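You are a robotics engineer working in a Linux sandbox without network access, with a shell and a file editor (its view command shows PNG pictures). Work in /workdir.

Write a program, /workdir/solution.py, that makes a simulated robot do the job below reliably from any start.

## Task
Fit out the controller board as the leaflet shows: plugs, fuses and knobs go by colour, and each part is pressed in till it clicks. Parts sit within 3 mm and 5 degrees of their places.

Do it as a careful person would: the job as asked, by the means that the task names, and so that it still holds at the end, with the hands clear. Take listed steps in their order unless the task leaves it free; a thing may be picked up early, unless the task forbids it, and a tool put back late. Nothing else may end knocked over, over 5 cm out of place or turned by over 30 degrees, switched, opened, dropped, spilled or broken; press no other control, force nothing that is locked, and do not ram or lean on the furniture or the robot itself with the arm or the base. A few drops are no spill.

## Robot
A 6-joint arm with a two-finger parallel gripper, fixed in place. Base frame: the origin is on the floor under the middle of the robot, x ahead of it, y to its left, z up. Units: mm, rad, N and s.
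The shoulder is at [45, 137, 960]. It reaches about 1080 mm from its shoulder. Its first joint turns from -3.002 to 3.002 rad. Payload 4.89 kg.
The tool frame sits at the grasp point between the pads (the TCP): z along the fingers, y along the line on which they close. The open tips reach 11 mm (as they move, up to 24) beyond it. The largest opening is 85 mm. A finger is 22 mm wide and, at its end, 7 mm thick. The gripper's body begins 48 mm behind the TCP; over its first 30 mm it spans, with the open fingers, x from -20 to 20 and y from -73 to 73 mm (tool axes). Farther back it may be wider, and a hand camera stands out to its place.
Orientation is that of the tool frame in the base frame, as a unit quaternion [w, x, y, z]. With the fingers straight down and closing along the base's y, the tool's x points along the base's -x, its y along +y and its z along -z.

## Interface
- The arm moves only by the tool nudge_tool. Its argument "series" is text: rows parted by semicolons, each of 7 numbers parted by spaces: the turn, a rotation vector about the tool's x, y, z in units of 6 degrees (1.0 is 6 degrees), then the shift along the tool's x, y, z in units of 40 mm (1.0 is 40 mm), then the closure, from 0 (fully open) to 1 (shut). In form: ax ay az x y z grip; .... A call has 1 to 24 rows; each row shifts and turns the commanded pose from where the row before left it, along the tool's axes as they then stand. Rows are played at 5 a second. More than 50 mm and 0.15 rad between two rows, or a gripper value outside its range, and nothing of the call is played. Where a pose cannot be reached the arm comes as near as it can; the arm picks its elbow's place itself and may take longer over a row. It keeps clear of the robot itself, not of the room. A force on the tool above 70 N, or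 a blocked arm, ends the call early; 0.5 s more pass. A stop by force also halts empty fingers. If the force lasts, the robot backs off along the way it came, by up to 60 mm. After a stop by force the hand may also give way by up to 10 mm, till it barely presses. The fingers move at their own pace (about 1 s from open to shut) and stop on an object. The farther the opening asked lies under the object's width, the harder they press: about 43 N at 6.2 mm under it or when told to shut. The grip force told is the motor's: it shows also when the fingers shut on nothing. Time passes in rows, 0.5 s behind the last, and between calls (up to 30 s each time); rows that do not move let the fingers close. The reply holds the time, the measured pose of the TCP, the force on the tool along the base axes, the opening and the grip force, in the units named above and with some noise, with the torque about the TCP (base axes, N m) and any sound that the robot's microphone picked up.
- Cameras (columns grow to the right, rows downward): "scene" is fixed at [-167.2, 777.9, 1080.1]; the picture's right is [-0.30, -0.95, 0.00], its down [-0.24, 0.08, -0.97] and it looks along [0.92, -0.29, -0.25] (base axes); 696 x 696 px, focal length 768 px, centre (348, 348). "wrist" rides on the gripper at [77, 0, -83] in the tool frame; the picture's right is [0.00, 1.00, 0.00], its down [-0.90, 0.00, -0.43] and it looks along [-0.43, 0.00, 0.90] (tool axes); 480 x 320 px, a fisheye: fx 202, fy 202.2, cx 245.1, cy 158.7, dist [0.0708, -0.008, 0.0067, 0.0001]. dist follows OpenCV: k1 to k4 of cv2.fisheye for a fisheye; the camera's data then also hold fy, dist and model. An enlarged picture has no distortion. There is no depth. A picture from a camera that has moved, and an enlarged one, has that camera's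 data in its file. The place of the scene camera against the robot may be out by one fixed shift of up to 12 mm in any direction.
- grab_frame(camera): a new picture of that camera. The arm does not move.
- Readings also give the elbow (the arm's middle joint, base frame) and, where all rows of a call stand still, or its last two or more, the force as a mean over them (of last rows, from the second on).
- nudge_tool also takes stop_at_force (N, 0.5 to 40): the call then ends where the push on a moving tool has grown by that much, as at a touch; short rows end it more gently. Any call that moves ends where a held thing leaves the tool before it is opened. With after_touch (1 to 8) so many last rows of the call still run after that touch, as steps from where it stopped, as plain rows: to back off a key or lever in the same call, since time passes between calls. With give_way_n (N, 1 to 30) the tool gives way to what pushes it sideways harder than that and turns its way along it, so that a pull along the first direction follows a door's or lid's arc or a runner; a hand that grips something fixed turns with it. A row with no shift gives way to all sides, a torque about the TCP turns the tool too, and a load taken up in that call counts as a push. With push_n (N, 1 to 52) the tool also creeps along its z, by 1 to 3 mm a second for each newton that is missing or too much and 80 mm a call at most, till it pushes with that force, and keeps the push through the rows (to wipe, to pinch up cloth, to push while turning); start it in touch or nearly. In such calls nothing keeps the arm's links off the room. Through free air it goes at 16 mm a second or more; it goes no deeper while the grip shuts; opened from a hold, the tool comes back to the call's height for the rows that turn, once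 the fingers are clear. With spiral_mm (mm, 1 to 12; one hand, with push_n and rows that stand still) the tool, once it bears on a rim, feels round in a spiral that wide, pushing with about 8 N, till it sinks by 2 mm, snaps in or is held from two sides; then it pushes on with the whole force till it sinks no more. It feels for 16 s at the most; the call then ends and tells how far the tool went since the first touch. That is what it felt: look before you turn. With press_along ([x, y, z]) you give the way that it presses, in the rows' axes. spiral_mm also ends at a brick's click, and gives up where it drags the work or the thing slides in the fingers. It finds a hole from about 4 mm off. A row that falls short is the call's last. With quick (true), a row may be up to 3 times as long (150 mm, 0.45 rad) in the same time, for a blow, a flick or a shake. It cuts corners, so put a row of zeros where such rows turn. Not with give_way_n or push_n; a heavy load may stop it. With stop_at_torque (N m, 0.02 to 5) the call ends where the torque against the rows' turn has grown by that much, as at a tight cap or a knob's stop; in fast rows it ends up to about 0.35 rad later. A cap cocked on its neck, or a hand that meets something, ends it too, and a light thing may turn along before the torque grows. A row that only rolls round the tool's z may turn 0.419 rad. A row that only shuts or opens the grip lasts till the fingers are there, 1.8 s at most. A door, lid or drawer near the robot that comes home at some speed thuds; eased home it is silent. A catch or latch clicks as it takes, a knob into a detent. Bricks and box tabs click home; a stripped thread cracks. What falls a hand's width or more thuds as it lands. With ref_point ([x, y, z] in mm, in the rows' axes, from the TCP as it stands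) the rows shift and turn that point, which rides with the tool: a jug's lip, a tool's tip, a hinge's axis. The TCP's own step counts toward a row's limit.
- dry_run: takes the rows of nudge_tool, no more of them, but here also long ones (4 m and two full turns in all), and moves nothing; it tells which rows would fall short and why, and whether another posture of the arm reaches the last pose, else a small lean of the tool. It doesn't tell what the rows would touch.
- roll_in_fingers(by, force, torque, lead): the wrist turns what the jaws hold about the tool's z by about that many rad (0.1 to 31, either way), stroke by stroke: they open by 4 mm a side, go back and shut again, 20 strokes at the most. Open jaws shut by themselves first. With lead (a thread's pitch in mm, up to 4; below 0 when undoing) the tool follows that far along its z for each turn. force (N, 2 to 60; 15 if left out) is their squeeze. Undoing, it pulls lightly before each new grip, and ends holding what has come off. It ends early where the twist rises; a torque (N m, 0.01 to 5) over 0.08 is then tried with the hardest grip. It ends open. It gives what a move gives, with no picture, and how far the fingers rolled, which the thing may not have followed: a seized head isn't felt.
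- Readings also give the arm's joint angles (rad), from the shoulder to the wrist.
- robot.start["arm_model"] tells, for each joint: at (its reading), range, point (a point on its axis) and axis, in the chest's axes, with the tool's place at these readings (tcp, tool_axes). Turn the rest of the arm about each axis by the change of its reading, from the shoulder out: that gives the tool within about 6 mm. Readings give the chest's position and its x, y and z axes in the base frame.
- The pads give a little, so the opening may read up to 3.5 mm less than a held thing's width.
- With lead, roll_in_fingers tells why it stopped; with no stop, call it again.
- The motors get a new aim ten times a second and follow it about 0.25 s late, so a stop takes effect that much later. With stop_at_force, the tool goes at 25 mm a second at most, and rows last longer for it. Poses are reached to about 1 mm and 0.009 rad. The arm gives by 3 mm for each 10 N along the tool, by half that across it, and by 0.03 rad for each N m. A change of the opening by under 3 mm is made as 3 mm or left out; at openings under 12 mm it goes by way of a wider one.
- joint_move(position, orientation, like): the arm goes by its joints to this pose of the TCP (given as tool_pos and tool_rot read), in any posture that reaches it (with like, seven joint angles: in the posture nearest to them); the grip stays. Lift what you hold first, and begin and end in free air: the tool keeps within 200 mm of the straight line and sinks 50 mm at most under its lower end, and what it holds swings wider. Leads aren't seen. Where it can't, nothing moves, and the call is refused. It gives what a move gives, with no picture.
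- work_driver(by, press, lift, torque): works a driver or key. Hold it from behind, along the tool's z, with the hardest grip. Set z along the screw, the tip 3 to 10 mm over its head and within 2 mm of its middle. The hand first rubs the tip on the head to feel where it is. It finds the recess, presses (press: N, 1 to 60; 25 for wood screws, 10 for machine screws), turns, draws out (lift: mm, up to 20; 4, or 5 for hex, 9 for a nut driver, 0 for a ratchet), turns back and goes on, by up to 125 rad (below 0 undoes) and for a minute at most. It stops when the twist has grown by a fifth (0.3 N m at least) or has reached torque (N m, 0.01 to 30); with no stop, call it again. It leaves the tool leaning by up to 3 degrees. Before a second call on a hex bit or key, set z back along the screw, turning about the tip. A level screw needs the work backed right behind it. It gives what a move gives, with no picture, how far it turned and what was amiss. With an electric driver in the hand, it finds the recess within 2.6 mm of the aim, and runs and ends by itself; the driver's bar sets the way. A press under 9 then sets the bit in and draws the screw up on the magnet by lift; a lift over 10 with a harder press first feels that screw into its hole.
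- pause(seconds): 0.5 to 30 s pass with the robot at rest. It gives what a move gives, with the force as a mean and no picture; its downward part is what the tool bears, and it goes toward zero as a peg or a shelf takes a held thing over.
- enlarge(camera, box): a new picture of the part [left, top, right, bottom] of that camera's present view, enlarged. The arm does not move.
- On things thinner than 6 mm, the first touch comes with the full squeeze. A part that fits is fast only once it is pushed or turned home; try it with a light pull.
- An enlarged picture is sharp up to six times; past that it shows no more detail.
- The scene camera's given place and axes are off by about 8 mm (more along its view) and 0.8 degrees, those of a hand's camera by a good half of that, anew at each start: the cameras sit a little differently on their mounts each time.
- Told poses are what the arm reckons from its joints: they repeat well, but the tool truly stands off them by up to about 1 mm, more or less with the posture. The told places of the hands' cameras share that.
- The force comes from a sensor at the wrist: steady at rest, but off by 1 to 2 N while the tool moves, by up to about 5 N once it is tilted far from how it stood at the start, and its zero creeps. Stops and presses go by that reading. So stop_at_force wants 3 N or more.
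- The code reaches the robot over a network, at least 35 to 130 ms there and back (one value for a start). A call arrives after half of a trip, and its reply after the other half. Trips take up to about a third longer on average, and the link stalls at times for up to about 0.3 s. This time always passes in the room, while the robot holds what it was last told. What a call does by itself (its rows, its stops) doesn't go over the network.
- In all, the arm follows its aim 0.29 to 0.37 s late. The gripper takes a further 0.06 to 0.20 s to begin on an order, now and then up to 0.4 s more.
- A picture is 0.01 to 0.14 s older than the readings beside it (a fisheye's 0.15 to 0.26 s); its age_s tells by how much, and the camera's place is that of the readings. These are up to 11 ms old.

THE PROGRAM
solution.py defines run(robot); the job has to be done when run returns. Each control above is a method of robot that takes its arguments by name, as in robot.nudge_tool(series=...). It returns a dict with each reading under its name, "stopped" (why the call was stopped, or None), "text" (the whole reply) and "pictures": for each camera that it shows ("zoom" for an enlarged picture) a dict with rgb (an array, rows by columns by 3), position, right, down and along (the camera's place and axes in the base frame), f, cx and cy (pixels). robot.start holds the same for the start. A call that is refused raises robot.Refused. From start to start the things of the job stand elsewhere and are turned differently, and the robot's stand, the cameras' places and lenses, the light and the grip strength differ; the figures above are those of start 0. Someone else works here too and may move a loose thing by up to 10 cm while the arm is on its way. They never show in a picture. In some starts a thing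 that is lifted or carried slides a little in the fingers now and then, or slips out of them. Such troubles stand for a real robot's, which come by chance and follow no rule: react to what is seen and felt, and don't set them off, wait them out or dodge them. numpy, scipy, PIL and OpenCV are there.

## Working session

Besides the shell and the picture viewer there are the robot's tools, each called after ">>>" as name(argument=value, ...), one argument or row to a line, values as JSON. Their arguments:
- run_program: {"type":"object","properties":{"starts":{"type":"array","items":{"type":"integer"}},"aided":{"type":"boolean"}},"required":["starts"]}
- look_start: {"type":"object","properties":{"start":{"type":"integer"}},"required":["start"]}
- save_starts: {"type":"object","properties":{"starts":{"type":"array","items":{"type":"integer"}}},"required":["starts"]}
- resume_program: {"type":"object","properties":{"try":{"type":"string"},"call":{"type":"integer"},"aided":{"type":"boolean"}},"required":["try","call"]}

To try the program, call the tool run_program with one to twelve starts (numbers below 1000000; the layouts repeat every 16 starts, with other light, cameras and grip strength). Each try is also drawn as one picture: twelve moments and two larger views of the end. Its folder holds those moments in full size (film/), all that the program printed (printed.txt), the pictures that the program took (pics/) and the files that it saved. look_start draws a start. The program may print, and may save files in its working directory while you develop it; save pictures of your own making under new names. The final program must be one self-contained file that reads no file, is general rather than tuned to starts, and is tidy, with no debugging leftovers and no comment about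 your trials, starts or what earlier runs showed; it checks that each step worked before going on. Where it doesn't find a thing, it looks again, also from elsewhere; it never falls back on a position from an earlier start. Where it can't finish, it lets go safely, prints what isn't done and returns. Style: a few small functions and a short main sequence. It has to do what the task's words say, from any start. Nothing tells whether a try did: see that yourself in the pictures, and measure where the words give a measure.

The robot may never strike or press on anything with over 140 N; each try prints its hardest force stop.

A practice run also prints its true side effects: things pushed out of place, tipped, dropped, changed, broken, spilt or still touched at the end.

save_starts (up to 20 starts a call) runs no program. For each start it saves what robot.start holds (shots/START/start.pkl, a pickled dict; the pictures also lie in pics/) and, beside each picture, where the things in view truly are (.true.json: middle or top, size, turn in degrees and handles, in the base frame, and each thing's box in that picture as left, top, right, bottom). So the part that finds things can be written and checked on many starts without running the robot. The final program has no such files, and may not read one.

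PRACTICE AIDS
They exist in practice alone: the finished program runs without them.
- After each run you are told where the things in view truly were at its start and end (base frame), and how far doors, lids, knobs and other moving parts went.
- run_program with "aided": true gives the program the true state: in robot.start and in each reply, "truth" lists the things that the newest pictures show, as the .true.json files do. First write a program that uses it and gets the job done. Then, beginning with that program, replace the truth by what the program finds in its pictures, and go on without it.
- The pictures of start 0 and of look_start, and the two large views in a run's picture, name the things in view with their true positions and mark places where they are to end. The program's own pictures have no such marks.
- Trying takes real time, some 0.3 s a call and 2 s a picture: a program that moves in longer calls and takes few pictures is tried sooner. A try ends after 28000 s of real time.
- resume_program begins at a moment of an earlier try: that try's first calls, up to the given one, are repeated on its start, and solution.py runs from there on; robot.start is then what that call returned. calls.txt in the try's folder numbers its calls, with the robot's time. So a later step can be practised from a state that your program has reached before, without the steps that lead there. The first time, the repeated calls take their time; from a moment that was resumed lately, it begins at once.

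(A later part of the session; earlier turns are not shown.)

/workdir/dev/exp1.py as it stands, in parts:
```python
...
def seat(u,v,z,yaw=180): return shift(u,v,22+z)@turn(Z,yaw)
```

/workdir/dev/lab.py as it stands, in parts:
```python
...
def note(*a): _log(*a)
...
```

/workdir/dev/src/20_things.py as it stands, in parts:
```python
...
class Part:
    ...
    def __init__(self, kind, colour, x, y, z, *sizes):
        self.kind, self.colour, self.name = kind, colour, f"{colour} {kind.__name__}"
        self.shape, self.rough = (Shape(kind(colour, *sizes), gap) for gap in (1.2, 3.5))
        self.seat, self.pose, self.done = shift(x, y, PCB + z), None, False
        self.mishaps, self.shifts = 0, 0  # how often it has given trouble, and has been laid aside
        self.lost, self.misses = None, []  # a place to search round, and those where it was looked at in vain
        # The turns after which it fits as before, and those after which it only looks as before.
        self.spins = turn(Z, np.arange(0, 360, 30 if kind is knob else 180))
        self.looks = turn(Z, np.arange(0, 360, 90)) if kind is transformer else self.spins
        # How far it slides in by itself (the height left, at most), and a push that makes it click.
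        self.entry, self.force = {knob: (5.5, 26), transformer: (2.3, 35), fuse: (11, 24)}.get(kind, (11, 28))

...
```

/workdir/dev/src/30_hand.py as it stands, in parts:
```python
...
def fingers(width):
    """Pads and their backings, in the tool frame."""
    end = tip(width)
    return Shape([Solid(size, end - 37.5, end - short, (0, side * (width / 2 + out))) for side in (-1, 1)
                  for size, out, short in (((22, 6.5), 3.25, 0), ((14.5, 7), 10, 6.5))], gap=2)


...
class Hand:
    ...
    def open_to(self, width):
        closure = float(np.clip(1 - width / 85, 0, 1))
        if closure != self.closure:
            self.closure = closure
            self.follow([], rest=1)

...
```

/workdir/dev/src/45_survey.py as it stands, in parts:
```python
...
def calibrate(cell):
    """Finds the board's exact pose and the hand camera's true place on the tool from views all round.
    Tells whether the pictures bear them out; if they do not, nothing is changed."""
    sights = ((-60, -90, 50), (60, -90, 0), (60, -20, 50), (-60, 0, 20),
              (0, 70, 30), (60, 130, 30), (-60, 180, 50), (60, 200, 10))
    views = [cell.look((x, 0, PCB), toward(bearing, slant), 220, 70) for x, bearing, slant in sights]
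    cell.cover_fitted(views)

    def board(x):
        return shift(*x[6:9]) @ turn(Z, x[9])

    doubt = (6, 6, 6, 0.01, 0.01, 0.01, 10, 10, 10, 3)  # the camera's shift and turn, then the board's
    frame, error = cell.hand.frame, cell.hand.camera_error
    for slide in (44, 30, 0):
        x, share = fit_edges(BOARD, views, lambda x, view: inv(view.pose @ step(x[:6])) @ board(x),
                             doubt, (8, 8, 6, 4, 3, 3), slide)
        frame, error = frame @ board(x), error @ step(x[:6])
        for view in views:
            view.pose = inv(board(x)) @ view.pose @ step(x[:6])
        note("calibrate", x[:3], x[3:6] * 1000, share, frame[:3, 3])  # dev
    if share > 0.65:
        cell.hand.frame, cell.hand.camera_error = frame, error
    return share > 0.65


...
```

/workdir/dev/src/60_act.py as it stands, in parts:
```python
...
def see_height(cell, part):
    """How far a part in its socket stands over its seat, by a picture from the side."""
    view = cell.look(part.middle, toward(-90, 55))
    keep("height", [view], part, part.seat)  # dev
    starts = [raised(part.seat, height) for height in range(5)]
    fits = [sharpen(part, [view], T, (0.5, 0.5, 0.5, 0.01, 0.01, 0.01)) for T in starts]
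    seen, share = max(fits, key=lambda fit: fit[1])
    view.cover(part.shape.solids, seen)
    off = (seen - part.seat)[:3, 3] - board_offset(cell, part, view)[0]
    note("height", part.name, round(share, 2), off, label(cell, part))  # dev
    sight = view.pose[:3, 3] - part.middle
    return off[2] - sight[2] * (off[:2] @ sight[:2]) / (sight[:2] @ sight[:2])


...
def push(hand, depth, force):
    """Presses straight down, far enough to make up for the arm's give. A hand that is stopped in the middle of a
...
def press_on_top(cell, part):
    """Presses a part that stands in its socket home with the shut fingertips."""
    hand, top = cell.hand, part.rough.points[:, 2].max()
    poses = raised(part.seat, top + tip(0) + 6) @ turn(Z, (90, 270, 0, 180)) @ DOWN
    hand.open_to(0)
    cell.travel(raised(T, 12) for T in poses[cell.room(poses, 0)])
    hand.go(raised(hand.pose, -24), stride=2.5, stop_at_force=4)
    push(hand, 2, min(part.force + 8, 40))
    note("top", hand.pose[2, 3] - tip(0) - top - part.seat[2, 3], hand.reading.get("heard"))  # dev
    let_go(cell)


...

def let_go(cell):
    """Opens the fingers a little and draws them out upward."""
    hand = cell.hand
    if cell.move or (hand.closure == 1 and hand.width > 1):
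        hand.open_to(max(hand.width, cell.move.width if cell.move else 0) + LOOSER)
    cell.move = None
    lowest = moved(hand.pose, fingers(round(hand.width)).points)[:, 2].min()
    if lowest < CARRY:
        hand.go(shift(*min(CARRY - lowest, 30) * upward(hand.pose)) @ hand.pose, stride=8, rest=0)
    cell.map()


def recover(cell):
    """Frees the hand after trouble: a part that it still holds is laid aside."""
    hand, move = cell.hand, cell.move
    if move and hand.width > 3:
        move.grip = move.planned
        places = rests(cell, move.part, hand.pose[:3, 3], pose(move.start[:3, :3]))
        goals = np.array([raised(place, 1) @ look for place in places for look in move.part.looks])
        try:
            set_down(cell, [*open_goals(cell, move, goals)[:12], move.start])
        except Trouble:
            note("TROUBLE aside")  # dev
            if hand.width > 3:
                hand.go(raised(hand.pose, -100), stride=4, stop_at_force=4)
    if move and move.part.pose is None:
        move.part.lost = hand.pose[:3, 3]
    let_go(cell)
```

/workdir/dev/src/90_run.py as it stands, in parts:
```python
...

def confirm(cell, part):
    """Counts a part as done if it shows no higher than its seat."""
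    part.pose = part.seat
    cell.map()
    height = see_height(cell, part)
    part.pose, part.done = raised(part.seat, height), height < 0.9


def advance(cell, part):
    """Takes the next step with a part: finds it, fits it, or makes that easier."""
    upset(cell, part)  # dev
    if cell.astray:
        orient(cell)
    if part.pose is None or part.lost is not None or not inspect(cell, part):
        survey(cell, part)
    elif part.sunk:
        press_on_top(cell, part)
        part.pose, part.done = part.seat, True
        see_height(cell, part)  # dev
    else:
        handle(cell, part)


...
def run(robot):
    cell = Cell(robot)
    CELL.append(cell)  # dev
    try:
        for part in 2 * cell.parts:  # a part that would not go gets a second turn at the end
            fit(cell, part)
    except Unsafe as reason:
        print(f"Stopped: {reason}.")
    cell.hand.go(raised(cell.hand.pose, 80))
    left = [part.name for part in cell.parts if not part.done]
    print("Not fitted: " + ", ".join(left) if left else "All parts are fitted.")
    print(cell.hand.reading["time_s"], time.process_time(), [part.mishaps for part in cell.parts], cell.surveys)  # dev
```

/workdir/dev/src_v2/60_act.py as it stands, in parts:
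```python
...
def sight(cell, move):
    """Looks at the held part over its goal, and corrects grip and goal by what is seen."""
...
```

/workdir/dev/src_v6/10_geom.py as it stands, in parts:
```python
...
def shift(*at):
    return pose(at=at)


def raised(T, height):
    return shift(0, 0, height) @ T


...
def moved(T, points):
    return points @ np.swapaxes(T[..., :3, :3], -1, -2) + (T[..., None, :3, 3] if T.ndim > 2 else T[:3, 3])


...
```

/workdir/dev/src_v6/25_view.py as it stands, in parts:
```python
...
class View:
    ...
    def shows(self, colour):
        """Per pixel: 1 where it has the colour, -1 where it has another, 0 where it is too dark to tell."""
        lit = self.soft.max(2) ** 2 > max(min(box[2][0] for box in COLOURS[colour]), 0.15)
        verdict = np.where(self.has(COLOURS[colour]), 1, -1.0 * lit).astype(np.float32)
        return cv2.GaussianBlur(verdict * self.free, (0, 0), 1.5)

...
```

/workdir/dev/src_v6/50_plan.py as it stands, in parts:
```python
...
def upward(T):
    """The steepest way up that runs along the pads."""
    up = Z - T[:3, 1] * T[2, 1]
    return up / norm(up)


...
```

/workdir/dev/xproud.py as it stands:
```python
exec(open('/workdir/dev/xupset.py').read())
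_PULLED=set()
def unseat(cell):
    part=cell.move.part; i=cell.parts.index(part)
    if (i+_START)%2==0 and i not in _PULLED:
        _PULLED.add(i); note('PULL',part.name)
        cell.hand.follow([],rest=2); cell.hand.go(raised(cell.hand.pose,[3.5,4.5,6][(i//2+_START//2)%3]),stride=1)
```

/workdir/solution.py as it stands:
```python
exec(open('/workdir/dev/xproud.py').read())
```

View /tmp/m.png

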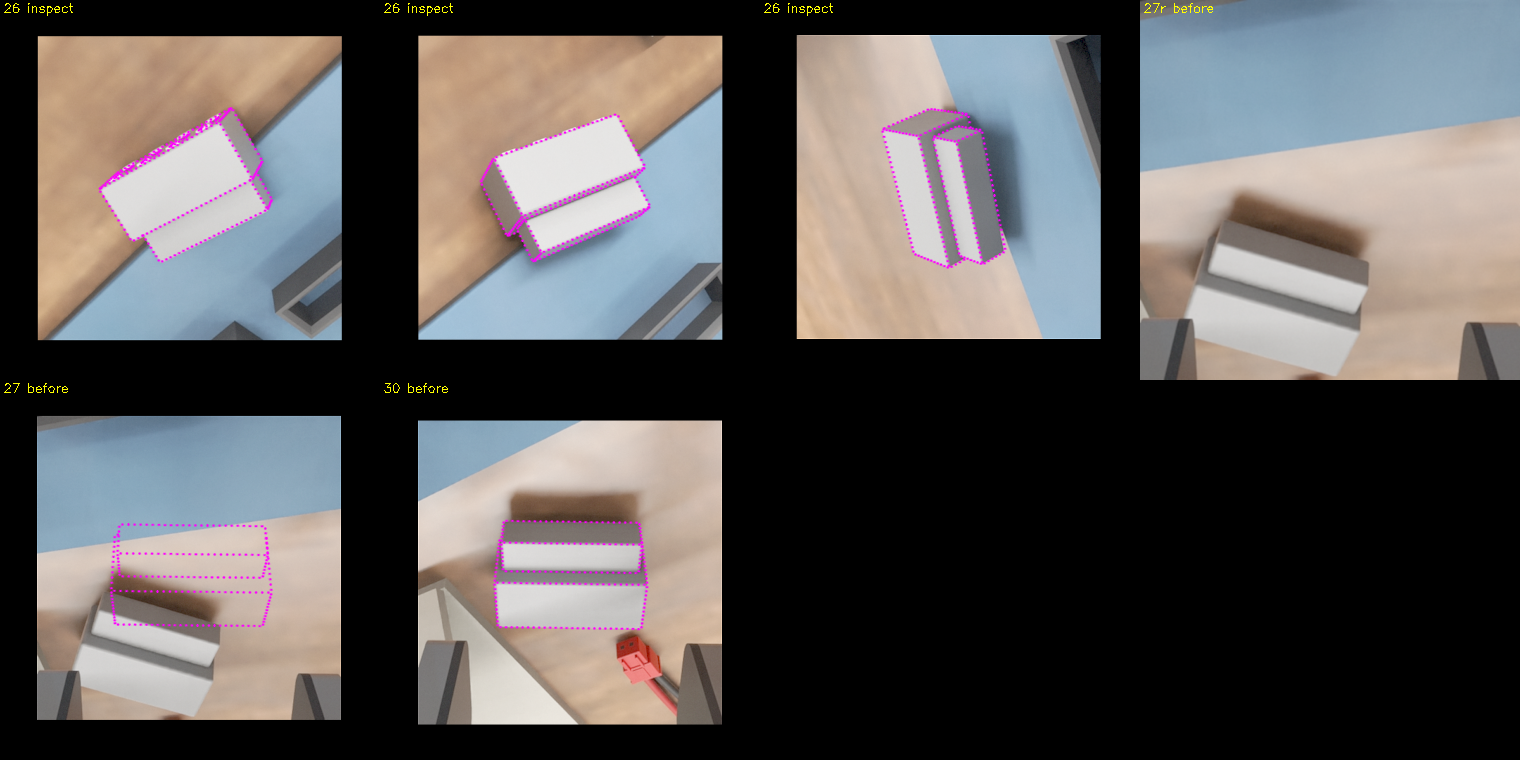

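```bash
cd /workdir/dev; cp -r src src_v7; python3 - <<'E'
import re
p='src/60_act.py'; s=open(p).read()
old=s[s.index('def let_go(cell):'):s.index('def recover(cell):')]
new='''def let_go(cell):
    """Opens the fingers a little, draws them out upward, and rises till they could open fully over everything."""
    hand = cell.hand
    if cell.move or (hand.closure == 1 and hand.width > 1):
        hand.open_to(max(hand.width, cell.move.width if cell.move else 0) + LOOSER)
    cell.move = None
    points = np.concatenate([fingers(width).points for width in (round(hand.width), 85)])
    for way, most, stride in ((upward(hand.pose), 30, 8), (Z, 90, 16)):
        missing = CARRY - moved(hand.pose, points)[:, 2].min()
        if missing > 0:
            hand.go(shift(*min(missing, most) * way) @ hand.pose, stride=stride, rest=0)
    note("clear", moved(hand.pose, points)[:, 2].min())  # dev
    cell.map()


'''
s=s.replace(old,new); open(p,'w').write(s)
p='src/45_survey.py'; s=open(p).read()
s=s.replace('share > 0.65','share > 0.6'); open(p,'w').write(s)
E
grep -n "0.6:" src/45_survey.py; grep -n "share > 0.6" src/45_survey.py
```

```text
62:    if share > 0.6:
62:    if share > 0.6:
64:    return share > 0.6
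```

```bash
cd /workdir/dev; python3 - <<'E'
def sub(p,a,b):
    s=open(p).read(); assert s.count(a)==1,(p,a,s.count(a)); open(p,'w').write(s.replace(a,b))
sub('src/20_things.py','''        self.mishaps, self.shifts = 0, 0  # how often it has given trouble, and has been laid aside
''','''        self.mishaps, self.shifts, self.presses = 0, 0, 0  # how often it gave trouble, was laid aside, pressed on top
''')
sub('src/60_act.py','''    """How far a part in its socket stands over its seat, by a picture from the side."""''',
'''    """How far a part stands over its seat, by a picture from the side, and the share of its outline that shows."""''')
sub('src/60_act.py','''    return off[2] - sight[2] * (off[:2] @ sight[:2]) / (sight[:2] @ sight[:2])
''','''    return off[2] - sight[2] * (off[:2] @ sight[:2]) / (sight[:2] @ sight[:2]), share
''')
sub('src/60_act.py','''    push(hand, 2, min(part.force + 8, 40))
''','''    push(hand, 2, min(part.force + 8, 40))
    part.presses += 1
''')
sub('src/90_run.py','''    """Counts a part as done if it shows no higher than its seat."""
    part.pose = part.seat
    cell.map()
    height = see_height(cell, part)
    part.pose, part.done = raised(part.seat, height), height < 0.9
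''','''    """Counts a part as done if it shows no higher than its seat, or if it has twice borne a full press on top."""
    part.pose = part.seat
    cell.map()
    height, share = see_height(cell, part)
    part.pose, part.done = raised(part.seat, height), (height < 0.9 and share > 0.45) or part.presses > 1
''')
sub('src/90_run.py','''        part.pose, part.done = part.seat, True
        see_height(cell, part)  # dev
''','''        confirm(cell, part)
''')
sub('src/90_run.py','''    except Unsafe as reason:
        print(f"Stopped: {reason}.")
''','''    except (Unsafe, robot.Refused) as reason:
        print(f"Stopped: {reason}.")
        recover(cell)
''')
E
sed -n '/^def recover/,$p' src/60_act.py; python3 build.py; awk 'length>120' ../solution.py; grep -nE "note\(|keep\(|trace\(|upset|unseat|meddle|label|CELL" ../solution.py; python3 -m pyflakes ../solution.py 2>&1 | head
```

```text
def recover(cell):
    """Frees the hand after trouble: a part that it still holds is laid aside."""
    hand, move = cell.hand, cell.move
    if move and hand.width > 3:
        move.grip = move.planned
        places = rests(cell, move.part, hand.pose[:3, 3], pose(move.start[:3, :3]))
        goals = np.array([raised(place, 1) @ look for place in places for look in move.part.looks])
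        try:
            set_down(cell, [*open_goals(cell, move, goals)[:12], move.start])
        except Trouble:
            note("TROUBLE aside")  # dev
            if hand.width > 3:
                hand.go(raised(hand.pose, -100), stride=4, stop_at_force=4)
    if move and move.part.pose is None:
        move.part.lost = hand.pose[:3, 3]
    let_go(cell)
1416 lines; longest 120
253:    CORNER, CELLS = np.float32([-520, -260]), np.array([2000, 1200])
256:        heights = np.zeros(self.CELLS[::-1], np.float32)
259:            low, high = np.clip([cells.min(0), cells.max(0) + 1], 0, self.CELLS - 1).astype(int)
python3.13: No module named pyflakes
```

```bash
cd /workdir; cp solution.py dev/solution_v8.py; cp -r dev/src dev/src_v8; echo "exec(open('/workdir/dev/lab.py').read())" > solution.py
```

```text
(no output)
```

>>> run_program(
  starts=[232,233,234,235,236,237,238,239,240,241,242,243],
)

```text
start 232: the program ran to its end; ended at 2944 s after 1471 calls; force stops 0; side effects: none; picture: runs/025_start232/film.png
truly, at the start (base frame, mm): green terminal plug middle [570.0, 771.0, 757.0], turned 155.0 degrees; orange terminal plug middle [521.0, 705.0, 757.0], turned -131.0 degrees; blue terminal plug middle [523.0, 625.0, 768.0], turned -45.0 degrees; grey terminal plug middle [570.0, 610.0, 763.0], turned -62.0 degrees; white relay middle [454.0, 590.0, 767.0], turned -34.0 degrees; white relay middle [403.0, 707.0, 761.0], turned 117.0 degrees; white relay middle [379.0, 680.0, 762.0], turned -32.0 degrees; red fuse middle [416.0, 557.0, 767.0], turned -45.0 degrees; blue fuse middle [402.0, 501.0, 755.0], turned -77.0 degrees; yellow fuse middle [352.0, 629.0, 759.0], turned -49.0 degrees; plug-in transformer middle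 [830.0, 202.0, 767.0], turned -157.0 degrees; purple driver card middle [669.0, 236.0, 760.0], turned 129.0 degrees; purple driver card middle [614.0, 287.0, 760.0], turned -98.0 degrees; red knob middle [757.0, 201.0, 764.0], turned -39.0 degrees; white knob middle [693.0, 290.0, 764.0], turned -45.0 degrees; blue knob middle [732.0, 251.0, 764.0], turned -45.0 degrees
truly, at the end (base frame, mm): green terminal plug middle [599.0, 541.0, 784.0], turned 135.0 degrees; orange terminal plug middle [631.0, 509.0, 784.0], turned 135.0 degrees; blue terminal plug middle [666.0, 474.0, 784.0], turned -45.0 degrees; grey terminal plug middle [705.0, 435.0, 784.0], turned 135.0 degrees; white relay middle [612.0, 459.0, 787.0], turned 135.0 degrees; white relay middle [586.0, 484.0, 787.0], turned 135.0 degrees; white relay middle [378.0, 680.0, 761.0], turned -33.0 degrees; red fuse middle [521.0, 476.0, 783.0], turned 135.0 degrees; blue fuse middle [544.0, 453.0, 783.0], turned 135.0 degrees; yellow fuse middle [567.0, 430.0, 783.0], turned 135.0 degrees; plug-in transformer middle [639.0, 431.0, 787.0], turned -45.0 degrees; purple driver card middle [665.0, 382.0, 792.0], turned 135.0 degrees; purple driver card middle [691.0, 407.0, 792.0], turned 135.0 degrees; red knob middle [592.0, 402.0, 786.0], turned -23.0 degrees; white knob middle [618.0, 377.0, 786.0], turned -72.0 degrees; blue knob middle [643.0, 351.0, 786.0], turned -29.0 degrees
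white relay: the part has moved
white relay: the grip missed
white relay: the part has moved
Not fitted: white relay
2944.3 512.587181306 [0, 0, 0, 0, 0, 0, 0, 3, 0, 0, 0, 0, 0, 0, 0, 0] 46

start 233: the program ran to its end; ended at 1622 s after 736 calls; force stops 0; side effects: none; picture: runs/025_start233/film.png
truly, at the start (base frame, mm): green terminal plug middle [499.0, 923.0, 757.0], turned -146.0 degrees; orange terminal plug middle [542.0, 820.0, 760.0], turned 73.0 degrees; blue terminal plug middle [590.0, 748.0, 763.0], turned 87.0 degrees; grey terminal plug middle [590.0, 700.0, 768.0], turned -45.0 degrees; white relay middle [485.0, 718.0, 767.0], turned 153.0 degrees; white relay middle [375.0, 727.0, 764.0], turned 8.0 degrees; white relay middle [389.0, 663.0, 763.0], turned -135.0 degrees; red fuse middle [458.0, 708.0, 759.0], turned -48.0 degrees; blue fuse middle [445.0, 596.0, 753.0], turned 26.0 degrees; yellow fuse middle [419.0, 738.0, 759.0], turned 97.0 degrees; plug-in transformer middle [902.0, 322.0, 764.0], turned 63.0 degrees; purple driver card middle [828.0, 502.0, 764.0], turned -58.0 degrees; purple driver card middle [745.0, 360.0, 763.0], turned -179.0 degrees; red knob middle [827.0, 349.0, 764.0], turned -143.0 degrees; white knob middle [667.0, 369.0, 760.0], turned -51.0 degrees; blue knob middle [712.0, 325.0, 758.0], turned -172.0 degrees
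truly, at the end (base frame, mm): green terminal plug middle [634.0, 648.0, 784.0], turned 135.0 degrees; orange terminal plug middle [667.0, 615.0, 784.0], turned 135.0 degrees; blue terminal plug middle [702.0, 580.0, 784.0], turned 135.0 degrees; grey terminal plug middle [740.0, 542.0, 784.0], turned -45.0 degrees; white relay middle [648.0, 565.0, 787.0], turned 135.0 degrees; white relay middle [622.0, 591.0, 787.0], turned 135.0 degrees; white relay middle [597.0, 616.0, 787.0], turned 135.0 degrees; red fuse middle [557.0, 582.0, 783.0], turned 135.0 degrees; blue fuse middle [580.0, 559.0, 783.0], turned 136.0 degrees; yellow fuse middle [603.0, 537.0, 783.0], turned 135.0 degrees; plug-in transformer middle [675.0, 538.0, 787.0], turned 135.0 degrees; purple driver card middle [726.0, 513.0, 792.0], turned 135.0 degrees; purple driver card middle [701.0, 488.0, 792.0], turned 135.0 degrees; red knob middle [628.0, 509.0, 786.0], turned -136.0 degrees; white knob middle [653.0, 483.0, 786.0], turned -90.0 degrees; blue knob middle [679.0, 458.0, 786.0], turned 140.0 degrees
All parts are fitted.
1622.0 151.063204458 [0, 0, 0, 0, 0, 0, 0, 0, 0, 0, 0, 0, 0, 0, 0, 0] 1

start 234: the program ran to its end; ended at 1269 s after 580 calls; force stops 0; side effects: none; picture: runs/025_start234/film.png
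truly, at the start (base frame, mm): green terminal plug middle [544.0, 758.0, 757.0], turned -101.0 degrees; orange terminal plug middle [577.0, 703.0, 762.0], turned 178.0 degrees; blue terminal plug middle [559.0, 660.0, 768.0], turned -45.0 degrees; grey terminal plug middle [608.0, 668.0, 763.0], turned 83.0 degrees; white relay middle [461.0, 626.0, 766.0], turned 128.0 degrees; white relay middle [527.0, 555.0, 764.0], turned -52.0 degrees; white relay middle [460.0, 570.0, 764.0], turned -76.0 degrees; red fuse middle [409.0, 594.0, 759.0], turned 71.0 degrees; blue fuse middle [494.0, 475.0, 753.0], turned -20.0 degrees; yellow fuse middle [412.0, 631.0, 767.0], turned -45.0 degrees; plug-in transformer middle [887.0, 281.0, 770.0], turned 116.0 degrees; purple driver card middle [702.0, 341.0, 763.0], turned -141.0 degrees; purple driver card middle [822.0, 180.0, 760.0], turned 167.0 degrees; red knob middle [814.0, 268.0, 764.0], turned 65.0 degrees; white knob middle [777.0, 312.0, 764.0], turned 85.0 degrees; blue knob middle [754.0, 238.0, 764.0], turned 134.0 degrees
truly, at the end (base frame, mm): green terminal plug middle [634.0, 577.0, 784.0], turned 135.0 degrees; orange terminal plug middle [667.0, 544.0, 784.0], turned 135.0 degrees; blue terminal plug middle [702.0, 509.0, 784.0], turned -44.0 degrees; grey terminal plug middle [740.0, 471.0, 784.0], turned 135.0 degrees; white relay middle [622.0, 520.0, 787.0], turned 135.0 degrees; white relay middle [596.0, 545.0, 787.0], turned 135.0 degrees; white relay middle [647.0, 494.0, 787.0], turned 135.0 degrees; red fuse middle [557.0, 511.0, 783.0], turned 135.0 degrees; blue fuse middle [579.0, 489.0, 783.0], turned 135.0 degrees; yellow fuse middle [602.0, 466.0, 783.0], turned 135.0 degrees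; plug-in transformer middle [675.0, 467.0, 787.0], turned 135.0 degrees; purple driver card middle [701.0, 417.0, 792.0], turned 135.0 degrees; purple driver card middle [726.0, 443.0, 792.0], turned 135.0 degrees; red knob middle [628.0, 438.0, 786.0], turned 18.0 degrees; white knob middle [653.0, 412.0, 786.0], turned 23.0 degrees; blue knob middle [678.0, 387.0, 786.0], turned 138.0 degrees
All parts are fitted.
1269.4 123.617026306 [0, 0, 0, 0, 0, 0, 0, 0, 0, 0, 0, 0, 0, 0, 0, 0] 1

start 235: the program ran to its end; ended at 1346 s after 616 calls; force stops 0; side effects: none; picture: runs/025_start235/film.png
truly, at the start (base frame, mm): green terminal plug middle [532.0, 687.0, 768.0], turned -45.0 degrees; orange terminal plug middle [576.0, 680.0, 763.0], turned 92.0 degrees; blue terminal plug middle [594.0, 625.0, 768.0], turned -45.0 degrees; grey terminal plug middle [649.0, 648.0, 757.0], turned -74.0 degrees; white relay middle [488.0, 677.0, 767.0], turned 163.0 degrees; white relay middle [510.0, 573.0, 764.0], turned 128.0 degrees; white relay middle [487.0, 602.0, 765.0], turned -42.0 degrees; red fuse middle [478.0, 491.0, 753.0], turned -69.0 degrees; blue fuse middle [518.0, 450.0, 753.0], turned 177.0 degrees; yellow fuse middle [428.0, 618.0, 759.0], turned -70.0 degrees; plug-in transformer middle [588.0, 374.0, 764.0], turned 46.0 degrees; purple driver card middle [829.0, 359.0, 766.0], turned 157.0 degrees; purple driver card middle [954.0, 248.0, 761.0], turned -98.0 degrees; red knob middle [841.0, 212.0, 764.0], turned -45.0 degrees; white knob middle [732.0, 230.0, 758.0], turned 84.0 degrees; blue knob middle [800.0, 226.0, 764.0], turned 111.0 degrees
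truly, at the end (base frame, mm): green terminal plug middle [669.0, 542.0, 784.0], turned -45.0 degrees; orange terminal plug middle [702.0, 509.0, 784.0], turned 135.0 degrees; blue terminal plug middle [737.0, 474.0, 784.0], turned -45.0 degrees; grey terminal plug middle [775.0, 435.0, 784.0], turned 136.0 degrees; white relay middle [683.0, 459.0, 787.0], turned 135.0 degrees; white relay middle [632.0, 510.0, 787.0], turned 135.0 degrees; white relay middle [658.0, 484.0, 787.0], turned 135.0 degrees; red fuse middle [592.0, 476.0, 783.0], turned 135.0 degrees; blue fuse middle [615.0, 453.0, 783.0], turned 135.0 degrees; yellow fuse middle [638.0, 430.0, 783.0], turned 135.0 degrees; plug-in transformer middle [710.0, 431.0, 787.0], turned -45.0 degrees; purple driver card middle [761.0, 407.0, 792.0], turned 135.0 degrees; purple driver card middle [736.0, 382.0, 792.0], turned 135.0 degrees; red knob middle [663.0, 402.0, 786.0], turned -61.0 degrees; white knob middle [688.0, 377.0, 786.0], turned 18.0 degrees; blue knob middle [714.0, 351.0, 786.0], turned 97.0 degrees
All parts are fitted.
1345.5 125.127777057 [0, 0, 0, 0, 0, 0, 0, 0, 0, 0, 0, 0, 0, 0, 0, 0] 1

start 236: the program ran to its end; ended at 1101 s after 498 calls; force stops 0; side effects: none; picture: runs/025_start236/film.png
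truly, at the start (base frame, mm): green terminal plug middle [477.0, 673.0, 763.0], turned 24.0 degrees; orange terminal plug middle [590.0, 696.0, 757.0], turned 29.0 degrees; blue terminal plug middle [558.0, 590.0, 768.0], turned -45.0 degrees; grey terminal plug middle [613.0, 616.0, 757.0], turned 2.0 degrees; white relay middle [416.0, 611.0, 766.0], turned 21.0 degrees; white relay middle [537.0, 489.0, 766.0], turned -100.0 degrees; white relay middle [445.0, 503.0, 764.0], turned -119.0 degrees; red fuse middle [487.0, 525.0, 759.0], turned 116.0 degrees; blue fuse middle [490.0, 483.0, 767.0], turned -45.0 degrees; yellow fuse middle [371.0, 561.0, 759.0], turned -29.0 degrees; plug-in transformer middle [777.0, 305.0, 770.0], turned -170.0 degrees; purple driver card middle [849.0, 306.0, 765.0], turned -120.0 degrees; purple driver card middle [597.0, 309.0, 760.0], turned 158.0 degrees; red knob middle [835.0, 169.0, 764.0], turned -155.0 degrees; white knob middle [793.0, 239.0, 764.0], turned -98.0 degrees; blue knob middle [751.0, 160.0, 762.0], turned 177.0 degrees
truly, at the end (base frame, mm): green terminal plug middle [634.0, 506.0, 784.0], turned 136.0 degrees; orange terminal plug middle [666.0, 474.0, 784.0], turned 136.0 degrees; blue terminal plug middle [702.0, 438.0, 784.0], turned -45.0 degrees; grey terminal plug middle [740.0, 400.0, 784.0], turned 135.0 degrees; white relay middle [622.0, 449.0, 787.0], turned 135.0 degrees; white relay middle [596.0, 474.0, 787.0], turned 136.0 degrees; white relay middle [647.0, 423.0, 787.0], turned 135.0 degrees; red fuse middle [557.0, 440.0, 783.0], turned 135.0 degrees; blue fuse middle [579.0, 418.0, 783.0], turned -45.0 degrees; yellow fuse middle [602.0, 395.0, 783.0], turned 137.0 degrees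; plug-in transformer middle [675.0, 396.0, 787.0], turned 135.0 degrees; purple driver card middle [726.0, 372.0, 792.0], turned 136.0 degrees; purple driver card middle [700.0, 346.0, 792.0], turned 135.0 degrees; red knob middle [627.0, 367.0, 786.0], turned -157.0 degrees; white knob middle [653.0, 341.0, 786.0], turned -124.0 degrees; blue knob middle [678.0, 316.0, 786.0], turned 121.0 degrees
All parts are fitted.
1101.2 121.939309358 [0, 0, 0, 0, 0, 0, 0, 0, 0, 0, 0, 0, 0, 0, 0, 0] 1

start 237: the program ran to its end; ended at 1516 s after 685 calls; force stops 0; side effects: none; picture: runs/025_start237/film.png
truly, at the start (base frame, mm): green terminal plug middle [474.0, 700.0, 760.0], turned -53.0 degrees; orange terminal plug middle [573.0, 644.0, 760.0], turned 22.0 degrees; blue terminal plug middle [559.0, 590.0, 768.0], turned -45.0 degrees; grey terminal plug middle [613.0, 588.0, 763.0], turned -151.0 degrees; white relay middle [482.0, 582.0, 767.0], turned 111.0 degrees; white relay middle [492.0, 505.0, 764.0], turned -133.0 degrees; white relay middle [471.0, 452.0, 764.0], turned 145.0 degrees; red fuse middle [389.0, 505.0, 753.0], turned 75.0 degrees; blue fuse middle [511.0, 460.0, 759.0], turned 45.0 degrees; yellow fuse middle [368.0, 557.0, 759.0], turned 119.0 degrees; plug-in transformer middle [866.0, 173.0, 767.0], turned -139.0 degrees; purple driver card middle [834.0, 133.0, 761.0], turned -97.0 degrees; purple driver card middle [790.0, 328.0, 766.0], turned -149.0 degrees; red knob middle [798.0, 196.0, 764.0], turned -94.0 degrees; white knob middle [649.0, 253.0, 758.0], turned -103.0 degrees; blue knob middle [701.0, 196.0, 758.0], turned 107.0 degrees
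truly, at the end (base frame, mm): green terminal plug middle [634.0, 506.0, 784.0], turned -44.0 degrees; orange terminal plug middle [666.0, 473.0, 784.0], turned 134.0 degrees; blue terminal plug middle [702.0, 438.0, 784.0], turned 135.0 degrees; grey terminal plug middle [740.0, 400.0, 784.0], turned 135.0 degrees; white relay middle [647.0, 423.0, 787.0], turned 136.0 degrees; white relay middle [596.0, 474.0, 787.0], turned 135.0 degrees; white relay middle [621.0, 448.0, 787.0], turned 135.0 degrees; red fuse middle [557.0, 440.0, 783.0], turned 135.0 degrees; blue fuse middle [579.0, 417.0, 783.0], turned 136.0 degrees; yellow fuse middle [602.0, 395.0, 783.0], turned 136.0 degrees; plug-in transformer middle [675.0, 396.0, 787.0], turned -45.0 degrees; purple driver card middle [700.0, 346.0, 792.0], turned -45.0 degrees; purple driver card middle [725.0, 372.0, 792.0], turned 136.0 degrees; red knob middle [627.0, 367.0, 786.0], turned -155.0 degrees; white knob middle [653.0, 341.0, 786.0], turned -161.0 degrees; blue knob middle [678.0, 316.0, 786.0], turned 57.0 degrees
green plug: the part does not go in
blue plug: stopped in row 6: the held thing left the tool; the commanded pose is now the measured one
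copper transformer: the part does not go in
All parts are fitted.
1515.7 137.471565765 [1, 0, 1, 0, 1, 0, 0, 0, 0, 0, 0, 0, 0, 0, 0, 0] 3

start 238: the program ran to its end; ended at 1640 s after 762 calls; force stops 0; side effects: none; picture: runs/025_start238/film.png
truly, at the start (base frame, mm): green terminal plug middle [455.0, 817.0, 763.0], turned -140.0 degrees; orange terminal plug middle [457.0, 762.0, 768.0], turned -45.0 degrees; blue terminal plug middle [488.0, 731.0, 768.0], turned -45.0 degrees; grey terminal plug middle [519.0, 700.0, 768.0], turned -45.0 degrees; white relay middle [294.0, 707.0, 764.0], turned 147.0 degrees; white relay middle [418.0, 757.0, 766.0], turned -26.0 degrees; white relay middle [529.0, 436.0, 758.0], turned 42.0 degrees; red fuse middle [374.0, 638.0, 759.0], turned 9.0 degrees; blue fuse middle [422.0, 544.0, 753.0], turned -45.0 degrees; yellow fuse middle [370.0, 688.0, 759.0], turned 62.0 degrees; plug-in transformer middle [877.0, 368.0, 765.0], turned 104.0 degrees; purple driver card middle [806.0, 336.0, 763.0], turned 39.0 degrees; purple driver card middle [749.0, 275.0, 763.0], turned -159.0 degrees; red knob middle [703.0, 290.0, 764.0], turned 53.0 degrees; white knob middle [636.0, 387.0, 764.0], turned -48.0 degrees; blue knob middle [618.0, 346.0, 758.0], turned -101.0 degrees
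truly, at the end (base frame, mm): green terminal plug middle [563.0, 648.0, 784.0], turned 135.0 degrees; orange terminal plug middle [596.0, 616.0, 784.0], turned -45.0 degrees; blue terminal plug middle [631.0, 580.0, 784.0], turned 135.0 degrees; grey terminal plug middle [669.0, 542.0, 784.0], turned -45.0 degrees; white relay middle [526.0, 616.0, 787.0], turned 134.0 degrees; white relay middle [577.0, 565.0, 787.0], turned 135.0 degrees; white relay middle [551.0, 591.0, 787.0], turned -45.0 degrees; red fuse middle [486.0, 583.0, 783.0], turned 135.0 degrees; blue fuse middle [509.0, 559.0, 783.0], turned 135.0 degrees; yellow fuse middle [532.0, 537.0, 783.0], turned 135.0 degrees; plug-in transformer middle [604.0, 538.0, 787.0], turned 135.0 degrees; purple driver card middle [656.0, 513.0, 792.0], turned -45.0 degrees; purple driver card middle [630.0, 488.0, 792.0], turned 135.0 degrees; red knob middle [557.0, 509.0, 786.0], turned 18.0 degrees; white knob middle [582.0, 483.0, 786.0], turned -59.0 degrees; blue knob middle [608.0, 458.0, 786.0], turned -145.0 degrees
white relay: stopped in row 12: the held thing left the tool; the commanded pose is now the measured one
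purple card: stopped in row 11: the held thing left the tool; the commanded pose is now the measured one
All parts are fitted.
1639.5 171.278834368 [0, 0, 0, 0, 0, 0, 1, 0, 1, 0, 0, 0, 0, 0, 0, 0] 4

start 239: the program ran to its end; ended at 2670 s after 1244 calls; force stops 0; side effects: none; picture: runs/025_start239/film.png
truly, at the start (base frame, mm): green terminal plug middle [534.0, 747.0, 761.0], turned 100.0 degrees; orange terminal plug middle [569.0, 701.0, 763.0], turned 9.0 degrees; blue terminal plug middle [622.0, 718.0, 757.0], turned -129.0 degrees; grey terminal plug middle [590.0, 629.0, 768.0], turned -45.0 degrees; white relay middle [338.0, 631.0, 758.0], turned 5.0 degrees; white relay middle [401.0, 705.0, 761.0], turned -3.0 degrees; white relay middle [487.0, 616.0, 767.0], turned -12.0 degrees; red fuse middle [432.0, 585.0, 759.0], turned -65.0 degrees; blue fuse middle [468.0, 540.0, 759.0], turned 107.0 degrees; yellow fuse middle [397.0, 652.0, 759.0], turned -57.0 degrees; plug-in transformer middle [907.0, 298.0, 770.0], turned -86.0 degrees; purple driver card middle [859.0, 213.0, 757.0], turned 3.0 degrees; purple driver card middle [592.0, 384.0, 761.0], turned -74.0 degrees; red knob middle [779.0, 239.0, 764.0], turned 150.0 degrees; white knob middle [725.0, 296.0, 764.0], turned 104.0 degrees; blue knob middle [767.0, 286.0, 764.0], turned -45.0 degrees
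truly, at the end (base frame, mm): green terminal plug middle [634.0, 577.0, 784.0], turned 135.0 degrees; orange terminal plug middle [667.0, 544.0, 784.0], turned 135.0 degrees; blue terminal plug middle [702.0, 509.0, 784.0], turned 135.0 degrees; grey terminal plug middle [740.0, 471.0, 784.0], turned -45.0 degrees; white relay middle [596.0, 545.0, 787.0], turned 135.0 degrees; white relay middle [622.0, 520.0, 787.0], turned 137.0 degrees; white relay middle [648.0, 494.0, 787.0], turned 135.0 degrees; red fuse middle [557.0, 511.0, 783.0], turned 135.0 degrees; blue fuse middle [579.0, 489.0, 783.0], turned 135.0 degrees; yellow fuse middle [602.0, 466.0, 783.0], turned 135.0 degrees; plug-in transformer middle [675.0, 467.0, 787.0], turned -45.0 degrees; purple driver card middle [726.0, 443.0, 792.0], turned 135.0 degrees; purple driver card middle [701.0, 417.0, 792.0], turned 136.0 degrees; red knob middle [628.0, 438.0, 786.0], turned 133.0 degrees; white knob middle [653.0, 412.0, 786.0], turned 86.0 degrees; blue knob middle [679.0, 387.0, 786.0], turned -62.0 degrees
copper transformer: stopped in row 8: the held thing left the tool; the commanded pose is now the measured one
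copper transformer: the grip missed
copper transformer: something is in the fingers' way
copper transformer: something is in the fingers' way
copper transformer: something is in the fingers' way
copper transformer: something is in the fingers' way
copper transformer: the grip missed
copper transformer: the grip missed
copper transformer: the grip missed
copper transformer: something is in the fingers' way
copper transformer: the grip missed
copper transformer: something is in the fingers' way
copper transformer: something is in the fingers' way
copper transformer: stopped in row 10: the held thing left the tool; the commanded pose is now the measured one
purple card: stopped in row 12: the held thing left the tool; the commanded pose is now the measured one
copper transformer: the grip missed
copper transformer: there is no way there
copper transformer: there is no way there
copper transformer: something is in the fingers' way
copper transformer: the part does not go in
All parts are fitted.
2669.8 223.269343842 [0, 0, 0, 0, 19, 0, 0, 0, 1, 0, 0, 0, 0, 0, 0, 0] 13

start 240: the program ran to its end; ended at 1680 s after 756 calls; force stops 0; side effects: none; picture: runs/025_start240/film.png
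truly, at the start (base frame, mm): green terminal plug middle [547.0, 813.0, 758.0], turned 94.0 degrees; orange terminal plug middle [562.0, 752.0, 763.0], turned -29.0 degrees; blue terminal plug middle [641.0, 721.0, 758.0], turned -62.0 degrees; grey terminal plug middle [625.0, 665.0, 768.0], turned -45.0 degrees; white relay middle [457.0, 608.0, 764.0], turned 94.0 degrees; white relay middle [505.0, 645.0, 764.0], turned 175.0 degrees; white relay middle [692.0, 678.0, 758.0], turned -96.0 degrees; red fuse middle [478.0, 566.0, 753.0], turned -141.0 degrees; blue fuse middle [504.0, 559.0, 759.0], turned 27.0 degrees; yellow fuse middle [360.0, 672.0, 753.0], turned 120.0 degrees; plug-in transformer middle [642.0, 392.0, 765.0], turned 66.0 degrees; purple driver card middle [817.0, 405.0, 763.0], turned 48.0 degrees; purple driver card middle [886.0, 278.0, 763.0], turned 94.0 degrees; red knob middle [846.0, 247.0, 764.0], turned -31.0 degrees; white knob middle [756.0, 355.0, 764.0], turned -45.0 degrees; blue knob middle [794.0, 242.0, 758.0], turned 23.0 degrees
truly, at the end (base frame, mm): green terminal plug middle [669.0, 613.0, 784.0], turned 135.0 degrees; orange terminal plug middle [702.0, 580.0, 784.0], turned 135.0 degrees; blue terminal plug middle [737.0, 545.0, 784.0], turned -45.0 degrees; grey terminal plug middle [775.0, 507.0, 784.0], turned -45.0 degrees; white relay middle [632.0, 581.0, 787.0], turned 135.0 degrees; white relay middle [683.0, 530.0, 787.0], turned 135.0 degrees; white relay middle [657.0, 555.0, 787.0], turned 135.0 degrees; red fuse middle [592.0, 547.0, 783.0], turned 135.0 degrees; blue fuse middle [615.0, 524.0, 783.0], turned 135.0 degrees; yellow fuse middle [638.0, 501.0, 783.0], turned 135.0 degrees; plug-in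 transformer middle [710.0, 502.0, 787.0], turned -45.0 degrees; purple driver card middle [761.0, 478.0, 792.0], turned 135.0 degrees; purple driver card middle [736.0, 453.0, 792.0], turned 135.0 degrees; red knob middle [663.0, 473.0, 786.0], turned -18.0 degrees; white knob middle [688.0, 448.0, 786.0], turned -92.0 degrees; blue knob middle [714.0, 423.0, 786.0], turned -44.0 degrees
blue plug: the part does not sit in the fingers as it should
All parts are fitted.
1679.7 137.368725683 [0, 0, 1, 0, 0, 0, 0, 0, 0, 0, 0, 0, 0, 0, 0, 0] 2

start 241: the program ran to its end; ended at 1499 s after 705 calls; force stops 0; side effects: none; picture: runs/025_start241/film.png
truly, at the start (base frame, mm): green terminal plug middle [534.0, 797.0, 763.0], turned 47.0 degrees; orange terminal plug middle [528.0, 762.0, 768.0], turned -45.0 degrees; blue terminal plug middle [559.0, 731.0, 768.0], turned -45.0 degrees; grey terminal plug middle [617.0, 748.0, 757.0], turned -51.0 degrees; white relay middle [457.0, 718.0, 767.0], turned -54.0 degrees; white relay middle [353.0, 680.0, 758.0], turned 126.0 degrees; white relay middle [399.0, 731.0, 764.0], turned -68.0 degrees; red fuse middle [435.0, 600.0, 753.0], turned -165.0 degrees; blue fuse middle [485.0, 607.0, 759.0], turned 42.0 degrees; yellow fuse middle [408.0, 657.0, 759.0], turned -153.0 degrees; plug-in transformer middle [940.0, 374.0, 767.0], turned 11.0 degrees; purple driver card middle [747.0, 438.0, 763.0], turned 97.0 degrees; purple driver card middle [757.0, 275.0, 759.0], turned 93.0 degrees; red knob middle [838.0, 310.0, 764.0], turned -69.0 degrees; white knob middle [706.0, 376.0, 764.0], turned -169.0 degrees; blue knob middle [781.0, 352.0, 764.0], turned -55.0 degrees
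truly, at the end (base frame, mm): green terminal plug middle [634.0, 648.0, 784.0], turned 135.0 degrees; orange terminal plug middle [666.0, 615.0, 784.0], turned -45.0 degrees; blue terminal plug middle [702.0, 580.0, 784.0], turned -45.0 degrees; grey terminal plug middle [739.0, 542.0, 784.0], turned 135.0 degrees; white relay middle [647.0, 565.0, 787.0], turned 135.0 degrees; white relay middle [596.0, 616.0, 787.0], turned 134.0 degrees; white relay middle [622.0, 590.0, 787.0], turned 135.0 degrees; red fuse middle [557.0, 582.0, 783.0], turned 135.0 degrees; blue fuse middle [579.0, 559.0, 783.0], turned 136.0 degrees; yellow fuse middle [602.0, 536.0, 783.0], turned 135.0 degrees; plug-in transformer middle [675.0, 537.0, 787.0], turned -45.0 degrees; purple driver card middle [700.0, 488.0, 792.0], turned 135.0 degrees; purple driver card middle [726.0, 513.0, 792.0], turned 135.0 degrees; red knob middle [627.0, 508.0, 786.0], turned -59.0 degrees; white knob middle [653.0, 483.0, 786.0], turned 151.0 degrees; blue knob middle [678.0, 457.0, 786.0], turned -56.0 degrees
red fuse: the grip missed
All parts are fitted.
1499.3 146.659506828 [0, 0, 0, 0, 0, 0, 0, 0, 0, 0, 2, 0, 0, 0, 0, 0] 1

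start 242: the program ran to its end; ended at 1424 s after 653 calls; force stops 0; side effects: none; picture: runs/025_start242/film.png
truly, at the start (base frame, mm): green terminal plug middle [478.0, 767.0, 757.0], turned -78.0 degrees; orange terminal plug middle [494.0, 643.0, 762.0], turned 83.0 degrees; blue terminal plug middle [536.0, 672.0, 757.0], turned -71.0 degrees; grey terminal plug middle [519.0, 559.0, 768.0], turned -45.0 degrees; white relay middle [469.0, 568.0, 764.0], turned -122.0 degrees; white relay middle [333.0, 489.0, 758.0], turned 66.0 degrees; white relay middle [366.0, 675.0, 758.0], turned 0.0 degrees; red fuse middle [380.0, 522.0, 767.0], turned -45.0 degrees; blue fuse middle [412.0, 530.0, 759.0], turned 20.0 degrees; yellow fuse middle [313.0, 570.0, 759.0], turned 123.0 degrees; plug-in transformer middle [711.0, 309.0, 772.0], turned -49.0 degrees; purple driver card middle [681.0, 172.0, 763.0], turned 30.0 degrees; purple driver card middle [607.0, 229.0, 760.0], turned -138.0 degrees; red knob middle [751.0, 212.0, 764.0], turned -72.0 degrees; white knob middle [658.0, 255.0, 764.0], turned -45.0 degrees; blue knob middle [632.0, 188.0, 760.0], turned -34.0 degrees
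truly, at the end (base frame, mm): green terminal plug middle [563.0, 506.0, 784.0], turned 135.0 degrees; orange terminal plug middle [596.0, 473.0, 784.0], turned 135.0 degrees; blue terminal plug middle [631.0, 438.0, 784.0], turned 135.0 degrees; grey terminal plug middle [669.0, 400.0, 784.0], turned -45.0 degrees; white relay middle [576.0, 423.0, 787.0], turned 135.0 degrees; white relay middle [551.0, 448.0, 787.0], turned 135.0 degrees; white relay middle [525.0, 474.0, 787.0], turned 135.0 degrees; red fuse middle [486.0, 440.0, 783.0], turned 135.0 degrees; blue fuse middle [509.0, 417.0, 783.0], turned 135.0 degrees; yellow fuse middle [531.0, 395.0, 783.0], turned 134.0 degrees; plug-in transformer middle [604.0, 396.0, 787.0], turned -45.0 degrees; purple driver card middle [655.0, 372.0, 792.0], turned 135.0 degrees; purple driver card middle [630.0, 346.0, 792.0], turned 135.0 degrees; red knob middle [557.0, 367.0, 786.0], turned -53.0 degrees; white knob middle [582.0, 341.0, 786.0], turned -74.0 degrees; blue knob middle [607.0, 316.0, 786.0], turned -147.0 degrees
red fuse: the part does not sit in the fingers as it should
All parts are fitted.
1423.6 121.997389126 [0, 0, 0, 0, 0, 0, 0, 0, 0, 0, 1, 0, 0, 0, 0, 0] 1

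start 243: the program ran to its end; ended at 1184 s after 563 calls; force stops 0; side effects: none; picture: runs/025_start243/film.png
truly, at the start (base frame, mm): green terminal plug middle [567.0, 652.0, 768.0], turned -45.0 degrees; orange terminal plug middle [598.0, 621.0, 768.0], turned -45.0 degrees; blue terminal plug middle [643.0, 625.0, 763.0], turned -128.0 degrees; grey terminal plug middle [660.0, 559.0, 768.0], turned -45.0 degrees; white relay middle [550.0, 443.0, 764.0], turned 172.0 degrees; white relay middle [529.0, 666.0, 764.0], turned -126.0 degrees; white relay middle [499.0, 501.0, 764.0], turned 37.0 degrees; red fuse middle [572.0, 536.0, 762.0], turned -27.0 degrees; blue fuse middle [557.0, 506.0, 759.0], turned -79.0 degrees; yellow fuse middle [508.0, 584.0, 759.0], turned -119.0 degrees; plug-in transformer middle [842.0, 272.0, 770.0], turned -32.0 degrees; purple driver card middle [906.0, 214.0, 764.0], turned -166.0 degrees; purple driver card middle [764.0, 243.0, 763.0], turned 89.0 degrees; red knob middle [869.0, 146.0, 764.0], turned 79.0 degrees; white knob middle [782.0, 192.0, 758.0], turned -90.0 degrees; blue knob middle [834.0, 182.0, 764.0], turned 9.0 degrees
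truly, at the end (base frame, mm): green terminal plug middle [705.0, 506.0, 784.0], turned -45.0 degrees; orange terminal plug middle [737.0, 473.0, 784.0], turned -45.0 degrees; blue terminal plug middle [773.0, 438.0, 784.0], turned 135.0 degrees; grey terminal plug middle [811.0, 400.0, 784.0], turned -45.0 degrees; white relay middle [693.0, 449.0, 787.0], turned 135.0 degrees; white relay middle [667.0, 474.0, 787.0], turned 135.0 degrees; white relay middle [718.0, 423.0, 787.0], turned 136.0 degrees; red fuse middle [628.0, 440.0, 783.0], turned 135.0 degrees; blue fuse middle [651.0, 417.0, 783.0], turned 135.0 degrees; yellow fuse middle [673.0, 395.0, 783.0], turned 135.0 degrees; plug-in transformer middle [746.0, 396.0, 787.0], turned -45.0 degrees; purple driver card middle [771.0, 346.0, 792.0], turned 135.0 degrees; purple driver card middle [797.0, 371.0, 792.0], turned 135.0 degrees; red knob middle [698.0, 367.0, 786.0], turned 92.0 degrees; white knob middle [724.0, 341.0, 786.0], turned -153.0 degrees; blue knob middle [749.0, 316.0, 786.0], turned 29.0 degrees
All parts are fitted.
1183.7 132.990718999 [0, 0, 0, 0, 0, 0, 0, 0, 0, 0, 0, 0, 0, 0, 0, 0] 1
```

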